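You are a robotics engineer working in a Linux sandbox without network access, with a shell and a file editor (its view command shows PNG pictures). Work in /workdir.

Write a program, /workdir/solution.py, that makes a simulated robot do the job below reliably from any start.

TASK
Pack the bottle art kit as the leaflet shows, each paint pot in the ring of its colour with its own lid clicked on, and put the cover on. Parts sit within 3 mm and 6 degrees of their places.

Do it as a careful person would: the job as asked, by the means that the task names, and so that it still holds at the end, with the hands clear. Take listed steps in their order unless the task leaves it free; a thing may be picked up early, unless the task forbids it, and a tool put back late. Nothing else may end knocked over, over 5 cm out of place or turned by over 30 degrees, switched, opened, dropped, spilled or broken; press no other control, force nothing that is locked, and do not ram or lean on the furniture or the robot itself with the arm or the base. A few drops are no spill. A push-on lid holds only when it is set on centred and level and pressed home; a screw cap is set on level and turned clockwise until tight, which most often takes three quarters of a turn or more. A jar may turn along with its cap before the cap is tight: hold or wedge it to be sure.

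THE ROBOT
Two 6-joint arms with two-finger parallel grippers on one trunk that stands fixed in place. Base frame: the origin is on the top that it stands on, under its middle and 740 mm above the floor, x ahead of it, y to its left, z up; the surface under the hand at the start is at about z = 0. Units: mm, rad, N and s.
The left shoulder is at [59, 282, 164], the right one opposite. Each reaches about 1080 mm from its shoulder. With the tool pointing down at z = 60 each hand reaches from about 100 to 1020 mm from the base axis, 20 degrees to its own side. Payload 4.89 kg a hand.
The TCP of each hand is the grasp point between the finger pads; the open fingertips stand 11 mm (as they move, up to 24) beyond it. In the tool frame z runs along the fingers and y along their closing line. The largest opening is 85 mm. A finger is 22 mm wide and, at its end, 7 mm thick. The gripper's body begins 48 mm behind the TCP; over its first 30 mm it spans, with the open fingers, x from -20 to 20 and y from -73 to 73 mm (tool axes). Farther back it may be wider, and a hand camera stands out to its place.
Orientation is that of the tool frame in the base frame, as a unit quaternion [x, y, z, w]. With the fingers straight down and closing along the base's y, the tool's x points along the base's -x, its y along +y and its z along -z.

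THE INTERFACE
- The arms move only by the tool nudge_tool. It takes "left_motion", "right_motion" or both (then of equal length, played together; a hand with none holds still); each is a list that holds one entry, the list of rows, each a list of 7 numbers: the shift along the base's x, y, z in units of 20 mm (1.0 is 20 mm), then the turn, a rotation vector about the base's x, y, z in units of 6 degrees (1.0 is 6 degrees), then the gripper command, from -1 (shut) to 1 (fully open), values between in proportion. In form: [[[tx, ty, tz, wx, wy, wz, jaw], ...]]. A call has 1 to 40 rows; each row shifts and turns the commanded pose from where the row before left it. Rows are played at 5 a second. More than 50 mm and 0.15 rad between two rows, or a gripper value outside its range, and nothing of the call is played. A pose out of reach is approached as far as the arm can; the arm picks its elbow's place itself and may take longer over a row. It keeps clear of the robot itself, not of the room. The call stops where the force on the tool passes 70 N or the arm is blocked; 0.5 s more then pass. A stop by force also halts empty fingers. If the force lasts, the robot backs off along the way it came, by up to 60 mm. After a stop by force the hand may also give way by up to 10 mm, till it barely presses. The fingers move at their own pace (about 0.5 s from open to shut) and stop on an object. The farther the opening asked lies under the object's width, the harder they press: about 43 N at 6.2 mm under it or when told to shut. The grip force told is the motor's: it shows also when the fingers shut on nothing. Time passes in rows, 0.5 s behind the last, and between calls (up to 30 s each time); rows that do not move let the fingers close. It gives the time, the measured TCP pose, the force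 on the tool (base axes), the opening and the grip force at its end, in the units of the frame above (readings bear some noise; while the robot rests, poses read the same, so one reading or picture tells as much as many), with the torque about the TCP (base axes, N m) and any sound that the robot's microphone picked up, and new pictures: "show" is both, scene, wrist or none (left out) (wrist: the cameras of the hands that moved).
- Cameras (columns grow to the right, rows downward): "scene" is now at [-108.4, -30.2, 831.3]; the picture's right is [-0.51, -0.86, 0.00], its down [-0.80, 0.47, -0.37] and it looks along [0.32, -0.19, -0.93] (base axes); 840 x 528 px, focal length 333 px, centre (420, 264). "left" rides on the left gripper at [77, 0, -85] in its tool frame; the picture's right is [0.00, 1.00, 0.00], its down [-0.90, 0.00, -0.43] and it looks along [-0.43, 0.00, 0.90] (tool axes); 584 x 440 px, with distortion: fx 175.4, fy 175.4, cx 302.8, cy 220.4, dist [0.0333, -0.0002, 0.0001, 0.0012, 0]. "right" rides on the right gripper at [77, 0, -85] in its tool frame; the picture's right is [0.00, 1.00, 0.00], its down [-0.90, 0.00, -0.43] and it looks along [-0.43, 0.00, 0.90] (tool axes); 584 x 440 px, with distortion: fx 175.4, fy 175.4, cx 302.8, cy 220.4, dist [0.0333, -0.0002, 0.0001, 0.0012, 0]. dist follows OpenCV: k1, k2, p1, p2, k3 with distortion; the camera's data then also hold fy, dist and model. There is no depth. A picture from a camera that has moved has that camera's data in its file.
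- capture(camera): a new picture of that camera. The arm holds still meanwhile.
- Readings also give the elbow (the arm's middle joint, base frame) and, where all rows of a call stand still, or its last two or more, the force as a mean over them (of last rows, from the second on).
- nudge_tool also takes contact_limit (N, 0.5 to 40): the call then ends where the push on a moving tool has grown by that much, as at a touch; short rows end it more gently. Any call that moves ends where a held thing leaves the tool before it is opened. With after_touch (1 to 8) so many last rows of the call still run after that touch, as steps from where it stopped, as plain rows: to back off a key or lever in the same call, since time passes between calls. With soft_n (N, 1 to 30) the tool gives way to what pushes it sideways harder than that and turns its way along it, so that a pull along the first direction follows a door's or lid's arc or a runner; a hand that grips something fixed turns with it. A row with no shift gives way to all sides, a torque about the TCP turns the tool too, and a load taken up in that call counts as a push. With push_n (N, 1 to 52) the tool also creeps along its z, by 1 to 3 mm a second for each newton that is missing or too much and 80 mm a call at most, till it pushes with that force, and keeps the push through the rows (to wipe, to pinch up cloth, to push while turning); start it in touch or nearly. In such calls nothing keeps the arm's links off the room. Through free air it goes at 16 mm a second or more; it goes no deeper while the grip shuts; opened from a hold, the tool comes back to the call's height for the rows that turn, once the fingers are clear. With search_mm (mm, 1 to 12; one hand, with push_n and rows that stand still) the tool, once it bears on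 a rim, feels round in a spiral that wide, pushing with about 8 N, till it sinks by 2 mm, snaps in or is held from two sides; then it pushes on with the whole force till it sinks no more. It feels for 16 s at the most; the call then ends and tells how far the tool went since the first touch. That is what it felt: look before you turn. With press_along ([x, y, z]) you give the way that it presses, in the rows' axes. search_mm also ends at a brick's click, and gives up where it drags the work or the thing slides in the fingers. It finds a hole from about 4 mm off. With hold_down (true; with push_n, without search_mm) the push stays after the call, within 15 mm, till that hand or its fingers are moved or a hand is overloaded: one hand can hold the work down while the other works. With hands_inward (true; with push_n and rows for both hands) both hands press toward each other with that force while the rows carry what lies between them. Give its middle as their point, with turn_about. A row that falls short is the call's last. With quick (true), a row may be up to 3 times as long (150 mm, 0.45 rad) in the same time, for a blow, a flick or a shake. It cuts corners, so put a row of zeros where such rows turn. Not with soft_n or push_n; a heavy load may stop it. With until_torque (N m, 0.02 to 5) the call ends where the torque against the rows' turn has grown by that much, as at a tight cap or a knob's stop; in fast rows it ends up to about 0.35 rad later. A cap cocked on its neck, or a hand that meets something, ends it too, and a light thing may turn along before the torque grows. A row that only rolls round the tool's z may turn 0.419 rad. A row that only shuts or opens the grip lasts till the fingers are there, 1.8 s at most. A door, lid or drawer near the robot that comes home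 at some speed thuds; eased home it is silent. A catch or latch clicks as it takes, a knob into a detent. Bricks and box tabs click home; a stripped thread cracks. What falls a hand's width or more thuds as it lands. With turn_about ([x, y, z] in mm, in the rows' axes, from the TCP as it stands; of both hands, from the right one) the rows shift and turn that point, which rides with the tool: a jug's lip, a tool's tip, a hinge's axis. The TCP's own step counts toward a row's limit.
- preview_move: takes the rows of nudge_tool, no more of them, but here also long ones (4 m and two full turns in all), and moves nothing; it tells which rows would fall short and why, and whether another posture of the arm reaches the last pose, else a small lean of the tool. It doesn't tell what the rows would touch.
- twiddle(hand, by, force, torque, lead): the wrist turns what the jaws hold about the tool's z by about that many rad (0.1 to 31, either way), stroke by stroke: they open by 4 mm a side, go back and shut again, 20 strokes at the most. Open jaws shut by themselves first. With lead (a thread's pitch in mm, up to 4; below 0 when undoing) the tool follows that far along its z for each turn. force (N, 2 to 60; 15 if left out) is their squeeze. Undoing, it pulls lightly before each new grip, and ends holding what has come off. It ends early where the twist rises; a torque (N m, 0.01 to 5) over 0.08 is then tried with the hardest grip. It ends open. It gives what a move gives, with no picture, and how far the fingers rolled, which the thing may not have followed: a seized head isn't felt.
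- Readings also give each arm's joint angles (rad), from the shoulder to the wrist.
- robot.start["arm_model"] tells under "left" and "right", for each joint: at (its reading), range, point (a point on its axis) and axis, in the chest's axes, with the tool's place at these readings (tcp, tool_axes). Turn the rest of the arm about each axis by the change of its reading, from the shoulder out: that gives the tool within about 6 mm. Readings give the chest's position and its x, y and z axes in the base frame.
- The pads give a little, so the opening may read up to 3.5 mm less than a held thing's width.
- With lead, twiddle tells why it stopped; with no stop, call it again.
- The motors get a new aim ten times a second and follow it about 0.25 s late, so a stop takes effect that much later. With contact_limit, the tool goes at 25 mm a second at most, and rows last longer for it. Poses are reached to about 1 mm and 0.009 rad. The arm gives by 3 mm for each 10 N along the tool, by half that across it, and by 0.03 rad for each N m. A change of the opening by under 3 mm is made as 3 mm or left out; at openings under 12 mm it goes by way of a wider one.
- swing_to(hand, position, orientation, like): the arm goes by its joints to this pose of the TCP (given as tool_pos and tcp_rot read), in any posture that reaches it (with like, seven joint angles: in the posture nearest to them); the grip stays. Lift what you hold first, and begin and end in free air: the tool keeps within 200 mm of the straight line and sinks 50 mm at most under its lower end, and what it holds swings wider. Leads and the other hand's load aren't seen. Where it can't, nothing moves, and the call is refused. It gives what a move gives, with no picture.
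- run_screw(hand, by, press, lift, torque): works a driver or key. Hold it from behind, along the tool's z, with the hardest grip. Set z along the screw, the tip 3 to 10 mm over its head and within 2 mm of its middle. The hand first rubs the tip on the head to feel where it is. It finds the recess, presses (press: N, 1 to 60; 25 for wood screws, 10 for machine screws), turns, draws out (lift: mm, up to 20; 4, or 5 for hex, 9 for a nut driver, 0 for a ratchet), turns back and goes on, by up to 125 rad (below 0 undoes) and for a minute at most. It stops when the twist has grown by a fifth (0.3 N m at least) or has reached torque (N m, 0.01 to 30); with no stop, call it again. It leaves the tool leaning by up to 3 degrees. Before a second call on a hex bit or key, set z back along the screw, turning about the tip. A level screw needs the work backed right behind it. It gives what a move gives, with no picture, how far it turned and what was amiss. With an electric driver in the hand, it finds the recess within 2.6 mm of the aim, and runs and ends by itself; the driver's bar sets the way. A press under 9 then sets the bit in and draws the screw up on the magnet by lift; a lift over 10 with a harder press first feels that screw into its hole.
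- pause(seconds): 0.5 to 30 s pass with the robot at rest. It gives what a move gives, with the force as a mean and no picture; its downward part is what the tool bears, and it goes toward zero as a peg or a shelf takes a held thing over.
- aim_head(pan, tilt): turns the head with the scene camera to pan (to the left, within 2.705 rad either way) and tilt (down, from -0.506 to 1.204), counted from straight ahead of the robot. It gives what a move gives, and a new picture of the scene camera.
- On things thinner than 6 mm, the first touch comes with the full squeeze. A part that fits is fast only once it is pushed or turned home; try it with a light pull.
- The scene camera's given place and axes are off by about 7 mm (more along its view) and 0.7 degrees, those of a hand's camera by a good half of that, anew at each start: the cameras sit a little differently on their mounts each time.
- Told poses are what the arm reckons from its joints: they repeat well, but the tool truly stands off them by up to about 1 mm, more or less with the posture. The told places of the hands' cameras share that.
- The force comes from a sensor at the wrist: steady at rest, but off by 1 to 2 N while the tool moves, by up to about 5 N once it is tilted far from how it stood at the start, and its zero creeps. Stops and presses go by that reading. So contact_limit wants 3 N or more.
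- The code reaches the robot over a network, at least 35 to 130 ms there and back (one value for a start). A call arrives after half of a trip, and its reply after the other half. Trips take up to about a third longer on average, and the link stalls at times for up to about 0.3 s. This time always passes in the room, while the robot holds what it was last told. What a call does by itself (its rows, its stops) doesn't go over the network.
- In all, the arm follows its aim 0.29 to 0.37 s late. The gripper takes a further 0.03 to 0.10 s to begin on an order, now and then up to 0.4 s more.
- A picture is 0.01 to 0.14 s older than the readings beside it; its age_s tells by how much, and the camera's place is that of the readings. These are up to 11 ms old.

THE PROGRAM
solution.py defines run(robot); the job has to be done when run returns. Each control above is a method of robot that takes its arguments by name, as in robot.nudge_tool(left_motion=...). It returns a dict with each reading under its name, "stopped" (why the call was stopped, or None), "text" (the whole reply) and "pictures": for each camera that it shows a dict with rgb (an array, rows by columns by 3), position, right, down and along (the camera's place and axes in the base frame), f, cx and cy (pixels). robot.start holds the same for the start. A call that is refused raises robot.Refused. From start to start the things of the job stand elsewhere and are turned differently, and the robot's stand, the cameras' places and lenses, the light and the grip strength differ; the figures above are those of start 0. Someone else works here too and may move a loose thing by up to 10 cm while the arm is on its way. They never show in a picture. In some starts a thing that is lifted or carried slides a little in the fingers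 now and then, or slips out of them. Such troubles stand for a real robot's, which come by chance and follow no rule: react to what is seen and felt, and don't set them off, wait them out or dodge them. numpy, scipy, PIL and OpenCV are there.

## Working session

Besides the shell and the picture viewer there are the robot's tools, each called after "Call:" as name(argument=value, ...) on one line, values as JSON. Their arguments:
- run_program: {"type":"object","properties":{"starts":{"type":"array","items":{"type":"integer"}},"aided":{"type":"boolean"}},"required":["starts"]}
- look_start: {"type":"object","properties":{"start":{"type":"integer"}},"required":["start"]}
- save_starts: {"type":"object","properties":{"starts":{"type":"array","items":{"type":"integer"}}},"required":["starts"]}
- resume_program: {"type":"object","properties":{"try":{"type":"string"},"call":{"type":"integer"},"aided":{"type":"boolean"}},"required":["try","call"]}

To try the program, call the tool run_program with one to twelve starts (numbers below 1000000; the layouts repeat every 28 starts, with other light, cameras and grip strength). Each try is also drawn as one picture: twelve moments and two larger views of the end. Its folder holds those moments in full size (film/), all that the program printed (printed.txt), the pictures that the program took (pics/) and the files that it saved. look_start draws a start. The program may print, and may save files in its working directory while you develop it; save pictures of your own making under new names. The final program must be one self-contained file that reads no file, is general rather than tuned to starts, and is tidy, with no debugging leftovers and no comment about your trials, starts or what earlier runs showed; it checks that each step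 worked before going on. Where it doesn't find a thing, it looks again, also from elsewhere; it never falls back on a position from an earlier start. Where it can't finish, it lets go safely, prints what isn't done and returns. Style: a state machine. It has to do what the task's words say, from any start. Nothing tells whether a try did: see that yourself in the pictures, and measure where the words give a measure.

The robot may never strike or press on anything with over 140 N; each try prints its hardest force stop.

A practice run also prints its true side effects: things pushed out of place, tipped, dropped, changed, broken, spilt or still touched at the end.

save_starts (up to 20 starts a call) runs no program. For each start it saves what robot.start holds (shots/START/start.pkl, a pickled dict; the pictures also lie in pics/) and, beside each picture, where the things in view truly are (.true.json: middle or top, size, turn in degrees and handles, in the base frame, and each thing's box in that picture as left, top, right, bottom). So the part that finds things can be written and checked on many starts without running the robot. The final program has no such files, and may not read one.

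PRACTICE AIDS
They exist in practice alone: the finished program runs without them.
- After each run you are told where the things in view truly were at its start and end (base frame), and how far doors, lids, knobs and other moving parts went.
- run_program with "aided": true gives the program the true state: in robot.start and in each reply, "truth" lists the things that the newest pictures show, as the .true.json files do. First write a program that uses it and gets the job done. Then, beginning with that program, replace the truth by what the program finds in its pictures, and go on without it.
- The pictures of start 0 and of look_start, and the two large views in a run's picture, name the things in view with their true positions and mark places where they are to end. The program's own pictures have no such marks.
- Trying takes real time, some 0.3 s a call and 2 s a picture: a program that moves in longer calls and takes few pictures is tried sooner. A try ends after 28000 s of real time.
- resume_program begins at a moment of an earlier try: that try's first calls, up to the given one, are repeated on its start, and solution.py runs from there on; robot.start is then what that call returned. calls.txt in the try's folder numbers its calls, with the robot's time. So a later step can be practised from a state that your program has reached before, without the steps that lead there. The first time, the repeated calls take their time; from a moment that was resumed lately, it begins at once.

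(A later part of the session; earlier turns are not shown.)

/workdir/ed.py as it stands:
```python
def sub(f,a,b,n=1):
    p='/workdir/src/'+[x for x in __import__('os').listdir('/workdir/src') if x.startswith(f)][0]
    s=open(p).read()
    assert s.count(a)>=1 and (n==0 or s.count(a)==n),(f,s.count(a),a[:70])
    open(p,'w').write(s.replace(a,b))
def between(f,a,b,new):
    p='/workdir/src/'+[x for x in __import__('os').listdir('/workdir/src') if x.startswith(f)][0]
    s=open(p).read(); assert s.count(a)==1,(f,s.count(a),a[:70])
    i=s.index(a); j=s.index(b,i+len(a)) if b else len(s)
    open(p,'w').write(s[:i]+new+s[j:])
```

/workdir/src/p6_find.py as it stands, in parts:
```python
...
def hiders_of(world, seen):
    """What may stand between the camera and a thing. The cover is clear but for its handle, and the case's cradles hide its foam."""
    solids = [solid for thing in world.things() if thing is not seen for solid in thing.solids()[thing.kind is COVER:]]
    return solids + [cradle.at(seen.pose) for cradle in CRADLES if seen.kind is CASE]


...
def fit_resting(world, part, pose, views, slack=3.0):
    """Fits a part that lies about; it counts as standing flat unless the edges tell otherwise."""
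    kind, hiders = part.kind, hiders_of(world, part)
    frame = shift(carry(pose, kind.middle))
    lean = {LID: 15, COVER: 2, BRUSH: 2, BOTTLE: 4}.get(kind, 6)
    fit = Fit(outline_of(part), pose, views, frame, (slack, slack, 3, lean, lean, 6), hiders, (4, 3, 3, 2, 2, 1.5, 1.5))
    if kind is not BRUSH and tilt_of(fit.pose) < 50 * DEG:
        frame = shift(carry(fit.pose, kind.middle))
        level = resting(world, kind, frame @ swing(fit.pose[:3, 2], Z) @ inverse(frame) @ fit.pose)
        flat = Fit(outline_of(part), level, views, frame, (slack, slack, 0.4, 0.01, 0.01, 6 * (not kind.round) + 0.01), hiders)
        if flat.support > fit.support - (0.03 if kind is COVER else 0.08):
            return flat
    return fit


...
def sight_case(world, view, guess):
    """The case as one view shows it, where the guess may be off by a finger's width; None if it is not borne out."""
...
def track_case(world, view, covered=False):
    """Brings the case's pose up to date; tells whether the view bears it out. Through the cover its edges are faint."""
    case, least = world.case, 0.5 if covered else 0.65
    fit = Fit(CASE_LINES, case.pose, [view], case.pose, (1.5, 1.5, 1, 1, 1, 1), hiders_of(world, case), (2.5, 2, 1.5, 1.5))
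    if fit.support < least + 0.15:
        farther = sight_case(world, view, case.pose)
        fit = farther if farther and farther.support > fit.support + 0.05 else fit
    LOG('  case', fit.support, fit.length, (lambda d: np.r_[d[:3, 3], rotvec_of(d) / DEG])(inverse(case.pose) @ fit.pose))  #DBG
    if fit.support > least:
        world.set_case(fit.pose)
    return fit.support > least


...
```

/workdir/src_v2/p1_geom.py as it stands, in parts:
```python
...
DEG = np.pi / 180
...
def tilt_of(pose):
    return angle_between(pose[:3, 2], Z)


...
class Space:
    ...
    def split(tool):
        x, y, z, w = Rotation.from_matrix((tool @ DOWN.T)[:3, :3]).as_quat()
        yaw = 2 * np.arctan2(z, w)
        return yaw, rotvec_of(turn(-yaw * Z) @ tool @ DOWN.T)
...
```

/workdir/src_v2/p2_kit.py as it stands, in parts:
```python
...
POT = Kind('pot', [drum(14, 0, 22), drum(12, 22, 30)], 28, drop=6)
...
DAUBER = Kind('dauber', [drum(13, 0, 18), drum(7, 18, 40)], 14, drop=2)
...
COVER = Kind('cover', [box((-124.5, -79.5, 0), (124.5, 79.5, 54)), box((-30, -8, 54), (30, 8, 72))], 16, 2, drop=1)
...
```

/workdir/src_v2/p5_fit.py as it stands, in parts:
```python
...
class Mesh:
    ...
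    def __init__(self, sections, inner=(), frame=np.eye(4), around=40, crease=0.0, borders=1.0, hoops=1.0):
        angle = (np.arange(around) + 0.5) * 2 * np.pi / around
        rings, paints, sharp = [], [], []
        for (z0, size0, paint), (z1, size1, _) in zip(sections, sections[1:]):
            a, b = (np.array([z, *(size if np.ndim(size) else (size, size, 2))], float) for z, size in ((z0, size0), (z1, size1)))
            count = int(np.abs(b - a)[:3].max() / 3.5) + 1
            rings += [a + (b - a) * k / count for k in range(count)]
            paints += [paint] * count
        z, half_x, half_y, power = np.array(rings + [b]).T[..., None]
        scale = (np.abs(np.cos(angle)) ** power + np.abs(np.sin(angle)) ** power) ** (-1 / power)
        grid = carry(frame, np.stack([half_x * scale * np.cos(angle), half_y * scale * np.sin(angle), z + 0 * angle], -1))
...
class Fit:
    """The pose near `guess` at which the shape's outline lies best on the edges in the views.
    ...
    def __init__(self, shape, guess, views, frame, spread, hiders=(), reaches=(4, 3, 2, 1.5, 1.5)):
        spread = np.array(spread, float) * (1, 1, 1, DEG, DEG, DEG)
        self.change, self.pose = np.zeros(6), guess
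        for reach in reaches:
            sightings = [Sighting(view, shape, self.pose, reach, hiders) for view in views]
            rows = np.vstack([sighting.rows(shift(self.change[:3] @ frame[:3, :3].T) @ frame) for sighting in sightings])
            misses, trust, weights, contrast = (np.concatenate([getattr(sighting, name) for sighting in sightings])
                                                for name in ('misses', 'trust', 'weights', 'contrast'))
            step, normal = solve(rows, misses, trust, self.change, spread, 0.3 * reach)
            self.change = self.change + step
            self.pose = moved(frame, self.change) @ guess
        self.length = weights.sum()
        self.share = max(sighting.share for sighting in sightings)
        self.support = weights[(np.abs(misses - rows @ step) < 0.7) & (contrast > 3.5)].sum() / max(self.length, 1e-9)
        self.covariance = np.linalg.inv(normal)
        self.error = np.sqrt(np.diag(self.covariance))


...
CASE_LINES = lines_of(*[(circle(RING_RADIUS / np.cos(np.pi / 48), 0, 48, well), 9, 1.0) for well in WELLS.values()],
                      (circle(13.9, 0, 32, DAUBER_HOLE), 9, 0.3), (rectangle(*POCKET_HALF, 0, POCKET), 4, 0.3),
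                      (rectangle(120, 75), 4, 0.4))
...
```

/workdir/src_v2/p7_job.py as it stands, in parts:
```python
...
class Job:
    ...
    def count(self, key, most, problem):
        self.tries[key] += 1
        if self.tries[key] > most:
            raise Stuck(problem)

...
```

View /workdir/pics/a.png

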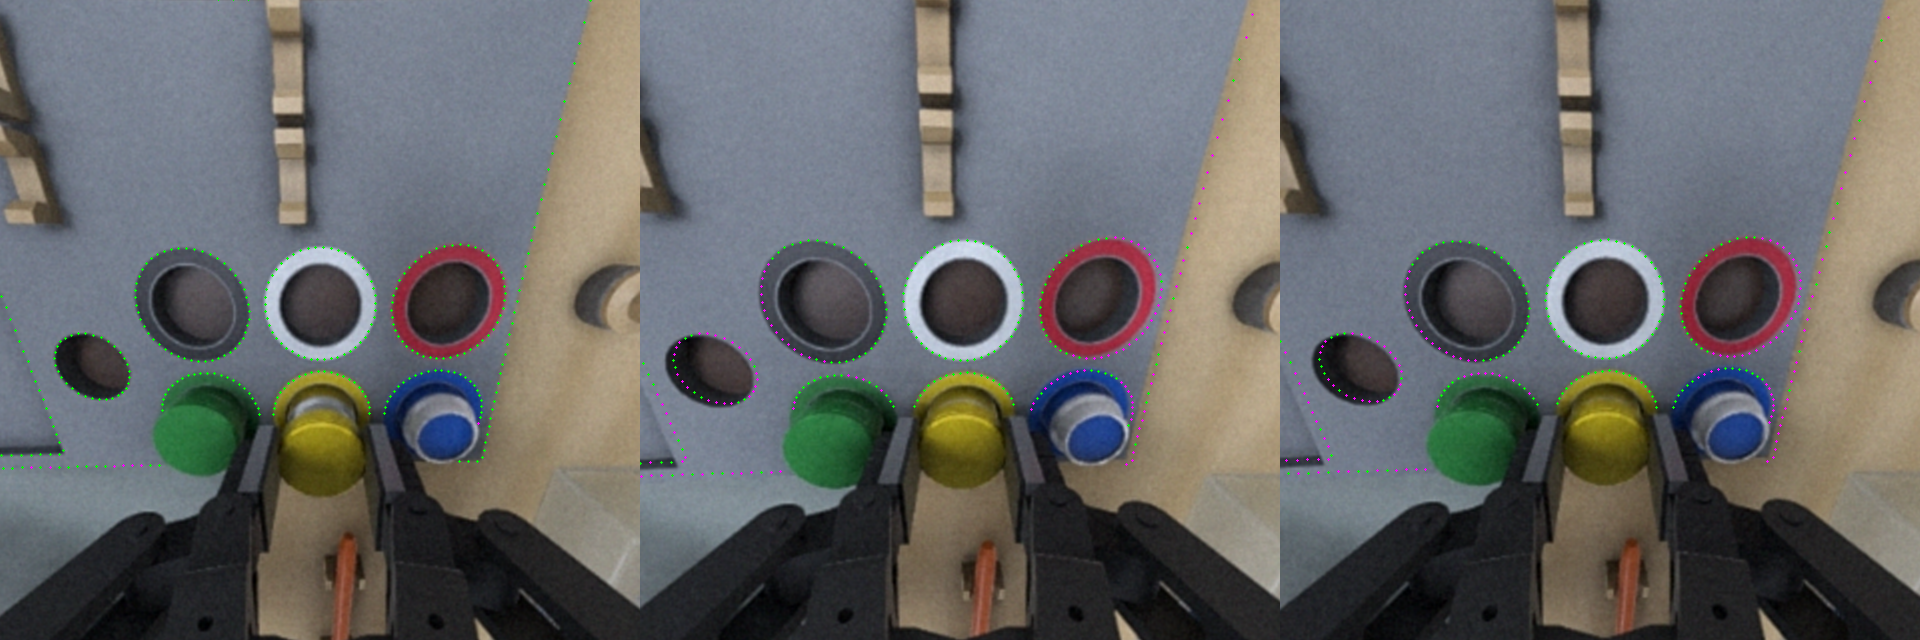

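```bash
cd /workdir && sed -n 143,185p runs/034_start151/log.txt | grep -vE 'held|hold' | cut -c1-170; echo; grep -n -B22 'keeps meeting' runs/034_start157/log.txt | cut -c1-170; awk '/CHOOSE white pot/{p=1} p' runs/034_start157/log.txt | head -14 | cut -c1-170
```

```text
  grip 164 31.2 [0.15, -0.0, 0.22] [0.7, 0.2, 0.0]
  case 0.96 370.4 [0.04, -0.21, 0.21, -0.17, -0.1, 0.06]
  load 167 [200.05, -188.87, 87.18] T[200, -190, 87] y-171 t4 off [0.08, 39.44, 0.59]
  case 0.97 361.57 [0.18, 0.07, 0.19, -0.31, -0.03, -0.02]
  load 169 [202.17, -188.95, 59.88] T[202, -190, 60] y-171 t4 off [0.4, 12.16, 0.03]
  case 0.98 337.7 [-1.53, 0.14, 0.47, 0.09, -3.82, -0.01]
  load 171 [202.87, -188.85, 47.38] T[203, -189, 47] y-171 t4 off [2.45, 2.17, 3.85]
  INSERT yellow lid 0 drop 0.0 force [0.8, 0.2, 3.2] [2.45, 2.17, 3.85]
  call 175 [205.5, -189.2, 75.9] F [0.5, 0.0, 1.2] w 0.0 stopped in row 7 (right hand): the force on the tool changed by as much as was asked; the  []
  call 176 [205.8, -188.4, 74.0] F [-0.1, -1.5, 16.8] w 0.0  ['heard: snap']
  push 18 [-0.1, -1.5, 16.8] [0.51, 0.67, -0.51]
  proud -0.6 True
  case 0.86 360.28 [1.33, -0.19, 0.15, -0.11, 2.79, 0.04]
  check 179 True 0.83 51.62 [0.53, -0.23, -0.97, 0.08, 0.07, -0.0] [0.58, -0.97, 0.11] T[202, -188, 48] y-171 t4 T[154, -140, 25] y-177 t4
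CHOOSE yellow lid 179 327 [0.58, -0.97, 0.11]
CHOOSE blue lid 179 327 [404.81, -43.1, 2.83]
  plan blue lid cost 0.01 lean [0.0] open 49 spot None
  look 181 True 0.95 49.9 [0.24, 0.66, 0.73] [356.89, 205.28, 14.5] T[357, 205, 14] y176 t0
  grip 184 31.2 [0.42, 0.23, 0.22] [0.6, -0.2, 0.5]
  case 0.98 332.29 [0.43, -0.37, -1.01, 0.12, 0.91, -0.04]
  load 187 [247.13, -185.76, 89.26] T[248, -186, 89] y-151 t3 off [0.78, 38.85, 1.03]
  case 0.98 316.58 [-0.4, 0.38, -0.26, 0.34, 0.13, 0.04]
  load 189 [249.53, -186.91, 61.87] T[250, -187, 62] y-151 t4 off [0.75, 11.1, 0.3]
  case 0.99 305.47 [-0.75, 0.01, 0.75, -0.09, -2.09, -0.0]
  load 191 [249.35, -186.44, 49.88] T[250, -187, 50] y-151 t5 off [1.72, 1.89, 2.41]
  INSERT blue lid 0 drop 0.0 force [0.5, 0.3, 0.4] [1.72, 1.89, 2.41]
  push 18 [-0.4, 0.2, 17.2] [0.99, 0.52, -2.43]
  call 197 [252.0, -185.7, 74.0] F [-3.0, -1.4, 31.8] w 0.0  ['heard: snap']
  push 32 [-3.0, -1.4, 31.8] [1.79, 0.72, -3.33]
  proud -3.45 True
  case 0.97 332.66 [0.77, -0.23, -0.85, -0.31, 1.95, 0.01]
  check 200 True 0.64 54.2 [-0.12, -0.21, 0.58, 0.09, 0.05, 0.0] [0.25, 0.58, 0.1] T[250, -186, 51] y-148 t4 T[154, -140, 25] y-177 t4
CHOOSE blue lid 200 359 [0.25, 0.58, 0.1]
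CHOOSE black pot 200 359 [197.45, -16.81, 3.73]
  plan black pot cost 0.03 lean [0.0] open 46 spot None

226-  load 212 [215.33, -59.35, 49.12] T[214, -59, 47] y162 t5 off [0.35, 15.69, 0.11]
227-  call 213 [216.0, -58.0, 66.3] F [0.3, -0.3, 0.0] w 28.1 stopped in row 7 (right hand): the force on the tool changed by as much as was asked; the  []
228-  held 0.8 32.81 | loose 0.8 [0.06, 0.05, 0.07, -0.0, -0.01, -0.0] 
229-  case 0.92 283.57 [-0.11, -0.03, -0.12, -0.03, -0.02, -0.0]
230-  load 214 [215.73, -58.05, 45.82] T[214, -58, 44] y163 t5 off [0.96, 12.52, 0.11]
231-  INSERT white pot 5 drop 1.08 force [0.3, -0.3, 0.0] [0.96, 12.52, 0.11]
232-  held 0.94 32.81 | loose 0.94 [0.09, -0.0, 0.08, 0.0, 0.0, 0.0] 
233-  case 0.94 285.64 [-0.03, 0.15, -0.04, 0.03, 0.02, -0.01]
234-  load 216 [216.53, -59.35, 48.82] T[215, -59, 47] y163 t5 off [0.89, 15.54, 0.11]
235-  call 217 [217.7, -58.6, 64.8] F [0.6, -0.6, -0.2] w 28.1 stopped in row 9 (right hand): the force on the tool changed by as much as was asked; the  []
236-  held 0.78 32.8 | loose 0.78 [0.02, -0.0, 0.09, 0.0, -0.03, -0.0] 
237-  case 0.92 282.83 [0.04, -0.03, -0.06, -0.05, -0.03, -0.12]
238-  load 218 [217.47, -58.48, 44.32] T[216, -59, 43] y163 t5 off [1.73, 11.13, 0.45]
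239-  INSERT white pot 6 drop 1.08 force [0.6, -0.6, -0.2] [1.73, 11.13, 0.45]
240-  held 0.92 32.81 | loose 0.92 [0.11, 0.01, 0.09, -0.0, 0.0, -0.0] 
241-  case 0.92 293.15 [-0.19, 0.05, 0.13, -0.05, 0.02, 0.11]
242-  load 220 [215.03, -59.2, 49.73] T[213, -59, 48] y163 t6 off [0.85, 16.4, 0.42]
243-  call 221 [214.6, -59.0, 66.5] F [0.5, -0.2, 0.4] w 28.1 stopped in row 6 (right hand): the force on the tool changed by as much as was asked; the  []
244-  held 0.9 32.81 | loose 0.9 [0.1, 0.01, 0.08, 0.0, 0.01, -0.0] 
245-  case 0.94 289.19 [0.29, -0.19, -0.19, 0.07, -0.01, -0.04]
246-  load 222 [214.33, -59.04, 46.02] T[213, -59, 45] y162 t5 off [1.29, 12.89, 0.12]
247-  INSERT white pot 7 drop 1.08 force [0.5, -0.2, 0.4] [1.29, 12.89, 0.12]
248:SETBACK 222 the white pot keeps meeting the rim of its seat
CHOOSE white pot 182 300 [200.55, -16.2, 4.37]
  plan white pot cost 0.21 lean [4.54] open 46 spot None
  look 184 True 0.64 52.7 [0.43, 0.58, -0.26] [112.39, 113.29, 16.82] T[112, 112, 15] y-108 t0
  hold 0.81 39.07 [-0.1, 0.04, 0.06, -0.0, -0.06, -0.0]
  grip 187 28.1 [-0.29, -0.12, 0.49] [-0.1, -1.0, 0.5]
  held 0.78 32.81 | loose 0.78 [0.07, 0.03, 0.09, -0.0, -0.01, -0.0] 
  case 0.95 306.82 [0.05, 0.13, -0.1, -0.03, -0.03, 0.07]
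  load 190 [217.43, -57.54, 73.32] T[216, -58, 72] y162 t4 off [2.16, 40.06, 0.11]
  held 0.88 32.81 | loose 0.88 [0.13, 0.0, 0.09, 0.0, 0.01, -0.0] 
  case 0.9 291.52 [0.08, -0.29, 0.01, -0.15, -0.01, -0.02]
  load 192 [215.69, -59.45, 49.62] T[214, -59, 48] y162 t4 off [0.39, 16.38, 0.13]
  call 193 [216.1, -59.1, 66.3] F [0.5, 0.0, -0.2] w 28.1 stopped in row 7 (right hand): the force on the tool changed by as much as was asked; the  []
  held 0.87 32.81 | loose 0.87 [0.12, -0.01, 0.1, 0.0, 0.01, 0.0] 
  case 0.92 286.39 [-0.05, -0.16, 0.07, -0.04, -0.03, 0.02]
```

```bash
cd /workdir && cat > e.py <<'E'
from ed import *
sub('p6','''    fit = Fit(CASE_LINES, case.pose, [view], case.pose, (1.5, 1.5, 1, 1, 1, 1), hiders_of(world, case), (2.5, 2, 1.5, 1.5))
    if fit.support < least + 0.15:
        farther = sight_case(world, view, case.pose)
        fit = farther if farther and farther.support > fit.support + 0.05 else fit
''','''    hiders = hiders_of(world, case)
    fit = Fit(CASE_LINES, case.pose, [view], case.pose, (1.5, 1.5, 1, 1, 1, 1), hiders, (2.5, 2, 1.5, 1.5))
    if fit.support < least + 0.15:          # it may have rocked on the board's edge, or been pushed
        rocked = Fit(CASE_LINES, case.pose, [view], case.pose, (4, 4, 6, 3, 3, 3), hiders, (5, 4, 3, 3, 2.5, 2, 1.5, 1.5))
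        for other in (rocked, sight_case(world, view, case.pose)):
            if other and other.support > max(fit.support + 0.05, 0.7):
                fit = other
''')
sub('p6','''        if flat.support > fit.support - (0.03 if kind is COVER else 0.08):
            return flat
''','''        cannot_lean_so = kind in (POT, DAUBER) and tilt_of(fit.pose) < 12 * DEG
        if cannot_lean_so or flat.support > fit.support - (0.03 if kind is COVER else 0.08):
            return flat
''')
sub('p5','rings, paints, sharp = [], [], []','rings, paints = [], []')
sub('p5','''        self.error = np.sqrt(np.diag(self.covariance))
''','')
E
python3 e.py; grep -n 'found white pot' runs/034_start157/log.txt; grep -h 'found white pot' runs/03*/log.txt | awk '{for(i=1;i<=NF;i++) if($i=="tilt" && $(i+1)>0) print}' | cut -c1-120 | head -20; grep -hE 'found.*(pot|dauber) ' runs/03*/log.txt | grep -v 'white pot' | awk '{for(i=1;i<=NF;i++) if($i=="tilt" && $(i+1)>0) print}' | cut -c1-120 | head; grep -B3 'did not close' runs/03*/log.txt | cut -c6-170 | head -40
```

```text
14:found white pot 0.64 0.73 [111.94, 112.56, 17.07] tilt 4.54 False T[112, 112, 15] y-108 t0
found white pot 0.78 0.95 [136.72, -10.46, 14.23] tilt 91.68 False T[137, -10, 14] y-86 t90
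found white pot 0.77 0.92 [138.93, 200.97, 14.53] tilt 92.63 False T[139, 201, 14] y90 t90
found white pot 0.74 0.93 [135.57, 91.98, 14.66] tilt 91.77 False T[135, 91, 14] y89 t90
found white pot 0.56 0.73 [180.94, 186.33, 22.26] tilt 2.86 False T[181, 187, 24] y-104 t0
found white pot 0.8 0.94 [131.54, 289.91, 14.05] tilt 90.94 False T[131, 289, 14] y-95 t90@26
found white pot 0.52 0.68 [168.62, 166.85, 20.76] tilt 2.63 False T[169, 167, 24] y-76 t0
found white pot 0.58 0.6 [138.49, -164.11, 41.63] tilt 6.17 False T[141, -161, 37] y-172 t29
found white pot 0.64 0.73 [111.94, 112.56, 17.07] tilt 4.54 False T[112, 112, 15] y-108 t0
found red pot 0.79 0.8 [147.43, 69.88, 12.75] tilt 92.7 False T[148, 70, 14] y90 t90
found blue pot 0.87 0.94 [292.83, 194.19, 23.97] tilt 90.9 False T[293, 194, 23] y34 t90
found red pot 0.83 0.9 [135.17, 135.74, 14.28] tilt 92.2 False T[135, 136, 14] y90 t90
found red pot 0.82 0.87 [137.34, 83.39, 13.48] tilt 92.47 False T[137, 83, 14] y89 t90
found sponge dauber 0.76 0.86 [470.41, -193.73, 30.71] tilt 0.23 False T[471, -193, 29] y-163 t0
found red pot 0.8 0.89 [147.74, 69.84, 12.58] tilt 92.52 False T[148, 70, 14] y90 t90
030_start124/log.txt-  look 212 True 0.76 48.72 [-0.03, 0.07, 0.01] [438.16, 138.12, 14.5] 
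030_start124/log.txt-  hold 0.17 23.46 [0.06, -0.0, 0.02, 0.0, -0.0, -0.0]
030_start124/log.txt-  grip 215 17.7 [0.37, -0.61, 0.22] [0.7, 0.0, 0.6]
030_start124/log.txt:SETBACK 215 the fingers did not close on the white lid

030_start127/log.txt-  look 86 True 0.95 51.05 [-0.09, -0.04, 0.07] [437.67, 175.91, 14.53] T[438, 176, 14] y21 t0
030_start127/log.txt-  hold 0.54 23.42 [0.05, -0.0, 0.02, 0.0, 0.01, -0.0]
030_start127/log.txt-  grip 89 17.6 [0.74, 0.3, 0.19] [0.2, 0.0, 0.3]
030_start127/log.txt:SETBACK 89 the fingers did not close on the green lid

031_start133/log.txt-  look 191 True 0.95 48.2 [0.12, 0.51, 0.23] [428.11, 89.26, 14.5] 
031_start133/log.txt-  hold 0.21 23.06 [-0.05, 0.0, -0.02, -0.0, 0.0, -0.0]
031_start133/log.txt-  grip 194 17.2 [-0.25, -0.4, -0.18] [-0.2, 0.4, 0.5]
031_start133/log.txt:SETBACK 194 the fingers did not close on the black lid

034_start153/log.txt-  look 126 True 0.98 50.68 [-0.29, 0.18, 0.49] [414.47, 49.37, 14.5] T[415, 49, 14] y-165 t0
034_start153/log.txt-  hold 0.17 20.46 [-0.02, -0.0, -0.0, 0.0, -0.0, 0.0]
034_start153/log.txt-  grip 129 17.3 [-0.37, 0.77, -0.18] [-1.2, 0.3, -0.6]
034_start153/log.txt:SETBACK 129 the fingers did not close on the blue lid

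034_start156/log.txt-  look 70 True 0.88 96.46 [0.17, -0.43, -0.03] [304.37, 119.48, 24.37] T[305, 120, 24] y-80 t0
034_start156/log.txt-  hold 0.08 42.13 [0.03, -0.0, 0.01, 0.0, -0.0, -0.0]
034_start156/log.txt-  grip 73 14.4 [-0.21, 0.54, 0.42] [0.3, 0.5, 0.7]
034_start156/log.txt:SETBACK 73 the fingers did not close on the blue pot

034_start157/log.txt-  look 114 True 0.94 49.11 [0.1, 0.49, 0.28] [375.97, 78.25, 14.5] T[376, 78, 14] y13 t0
034_start157/log.txt-  hold 0.24 23.06 [-0.05, -0.0, -0.01, -0.0, 0.01, -0.0]
034_start157/log.txt-  grip 117 17.1 [0.2, 0.29, -0.18] [0.4, -0.3, 0.5]
034_start157/log.txt:SETBACK 117 the fingers did not close on the yellow lid
```

```bash
cd /workdir && grep -A3 'did not close' runs/034_start156/log.txt | cut -c1-150; python3 -m black --version 2>&1 | head -1; python3 -m yapf --version 2>&1 | head -1; cat > wrap.py <<'E'
import sys,glob,io,tokenize,ast
LIM=120
def wrap_once(src):
    lines=src.split('\n'); toks=[t for t in tokenize.generate_tokens(io.StringIO(src).readline)]
    stack=[]; info={}
    prev=None
    for t in toks:
        if t.type in (tokenize.NL,tokenize.NEWLINE,tokenize.INDENT,tokenize.DEDENT,tokenize.COMMENT): continue
        r,c=t.start
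        if stack and prev is not None and prev.end[0]==r:
            kind=None
            if prev.string==',': kind=1.0
            elif t.string=='for': kind=0.0
            elif t.string in('if','else') : kind=0.8
            elif t.string in('and','or'): kind=0.5
            elif t.string in '+-' and t.string and prev.end[1]<c and lines[r-1][c+1]==' ': kind=1.6
            if kind is not None: info.setdefault(r,[]).append((c,len(stack),stack[-1],kind))
        if t.type==tokenize.OP and t.string in '([{': stack.append(c+1)
        if t.type==tokenize.OP and t.string in ')]}': stack.pop()
        prev=t
    for r,l in enumerate(lines,1):
        if len(l)>LIM and not l.endswith('#DBG') and '  # ' not in l:
            opts=[(3*d+k+0.02*abs(len(l[:c])-(col+len(l)-c)),c,col) for c,d,col,k in info.get(r,[]) if c<=LIM+1 and col+len(l)-c<=LIM and col<=64 and d<=2 and len(l)-c>10]
            # only if no later line hangs on a bracket of this line beyond the break
            if opts:
                _,c,col=min(opts)
                later=[x for x in info.get(r+1,[])]
                if l[c:].count('(')+l[c:].count('[')>l[c:].count(')')+l[c:].count(']'): continue
                lines[r-1:r]=[l[:c].rstrip(),' '*col+l[c:]]
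                return '\n'.join(lines)
    return None
for f in sorted(glob.glob('src/p*.py')):
    s=open(f).read(); a=ast.dump(ast.parse(s))
    while True:
        n=wrap_once(s)
        if n is None: break
        s=n
    assert ast.dump(ast.parse(s))==a
    open(f,'w').write(s)
    for i,l in enumerate(s.split('\n'),1):
        if len(l)>LIM and not l.endswith('#DBG'): print(f[4:6],i,l)
E
rm -rf src_v3; cp -r src src_v3; python3 wrap.py
```

```text
SETBACK 73 the fingers did not close on the blue pot
LOST blue pot
found blue pot 0.72 0.8 [302.26, 182.79, 23.91] tilt 0.0 False T[303, 183, 24] y-80 t0
CHOOSE blue pot 83 160 [166.38, -9.1, 0.1]
python3.13: No module named black
python3.13: No module named yapf
p1 158     """Forward kinematics: for rows of joint angles, the base's frame and that behind each joint. The last is the tool's."""
p2 34         """Grasps as (tool pose in the part's frame, width, cost), closing along the y of the frames or else of the spins.
p2 42         return [(shift(pinch) @ frame @ turn(sign * lean * DEG * Y) @ DOWN @ shift(sign * edge, 0, beyond - less - fingertip(width)),
p2 56         (-120, -75, left, 75, 0), (right, -75, 120, 75, 0), (0, -75, 120, near, 0), (0, far, 120, 75, 0), (0, -75, 120, 75, -POCKET_DEPTH))]
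p3 63         self.cost, self.grasp, self.width, self.tool, self.along, self.opening = cost, grasp, width, tool, along, opening
p3 188         if staged.plan(picks) and supposing(part, spot, lambda: plan_transfer(world, part, tool, min(stages - 1, int(tilt_of(spot) > 1)))):
p3 194     """A transfer that takes a part out of a tight spot by any grasp at all, and sets it down on the board, if need be askew."""
p3 231     """Poses of the hand with its shut fingertips at a point of the case, and their leans. Leaning, they are shifted by `edge`."""
p3 234     return (np.array([level @ spin @ turn(lean * DEG * Y) @ DOWN @ shift(edge * np.sign(lean), 0, -fingertip(0)) for spin, lean in ways]),
p3 258     """How to slide the case, if at all, so that the hand has room, better with some to spare, to put everything in and on."""
p3 261         bare.board, bare.fixtures, bare.surveyed, bare.case.pose = world.board, world.fixtures, True, shift(step) @ world.case.pose
p5 155         self.weights = self.lengths / 2.2 * ((self.paints[self.first] != 'metal') | (self.paints[self.second] != 'metal'))
p5 168         outward *= np.sign((outward * (self.normals[self.first[edges]] + self.normals[self.second[edges]])).sum(1))[:, None]
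p5 231     """A held shape's outline, laid on the edges that this view shows. Those across the pads count most: they move if it slides."""
p6 116     if thing.kind in (POT, DAUBER) and thing.missed_at:         # after a fall only a pot's bottom or the dauber's handle may stand out
p6 145     """What may stand between the camera and a thing. The cover is clear but for its handle, and the case's cradles hide its foam."""
p6 171         _, _, stats, centres = cv2.connectedComponentsWithStats(cv2.morphologyEx(mask, cv2.MORPH_CLOSE, np.ones((3, 3))))
p6 212     """Poses at which the views' colours may show the thing, at its usual height plus the rises: (score, pose, views), best first."""
p6 310     """Whether the part, at this pose, would reach into another thing. The cover is hollow, and may have fallen over things."""
p6 336     """Whether the colours bear out a pot or a lid in the case, where rings mimic their outlines: an open pot has a pale rim."""
p6 364     """Gives those of the parts that the views show with `least` support their poses; big ones first, as they rule places out."""
p6 470 SWINGS = [0] + [sign * angle for angle in (4, 9, 15, 22, 29, 36, 44) for sign in (1, -1)]      # degrees, of a part between the pads
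p6 497         play = 4 if part.kind is BOTTLE else 1      # across the fingers: the pads can squeeze the bottle along its taper
p7 52         sag = 0.3 * max(np.abs(load[:, 0]).max() - 30, 0)           # of the ends of a long part, should it swing between the pads
p7 111         """Finds the board and the case. How high the case seems to stand tells roughly how far the camera sits off its told place."""
p7 281             if other is not part and not other.packed and gap(other.pose, part.pose) < 130 and best_views(world, other, [view], other.middle()):
p7 288             if any(np.linalg.norm(part.middle() - place) < 5 for place in part.missed_at):     # it only shows badly from this side
p7 336         if ways and angle_of(ways[0][1] @ inverse(self.arm.pose())) < 4 * DEG and gap(raised(ways[0][1], ABOVE_PLACE, up), self.arm.pose()) < 6:
```

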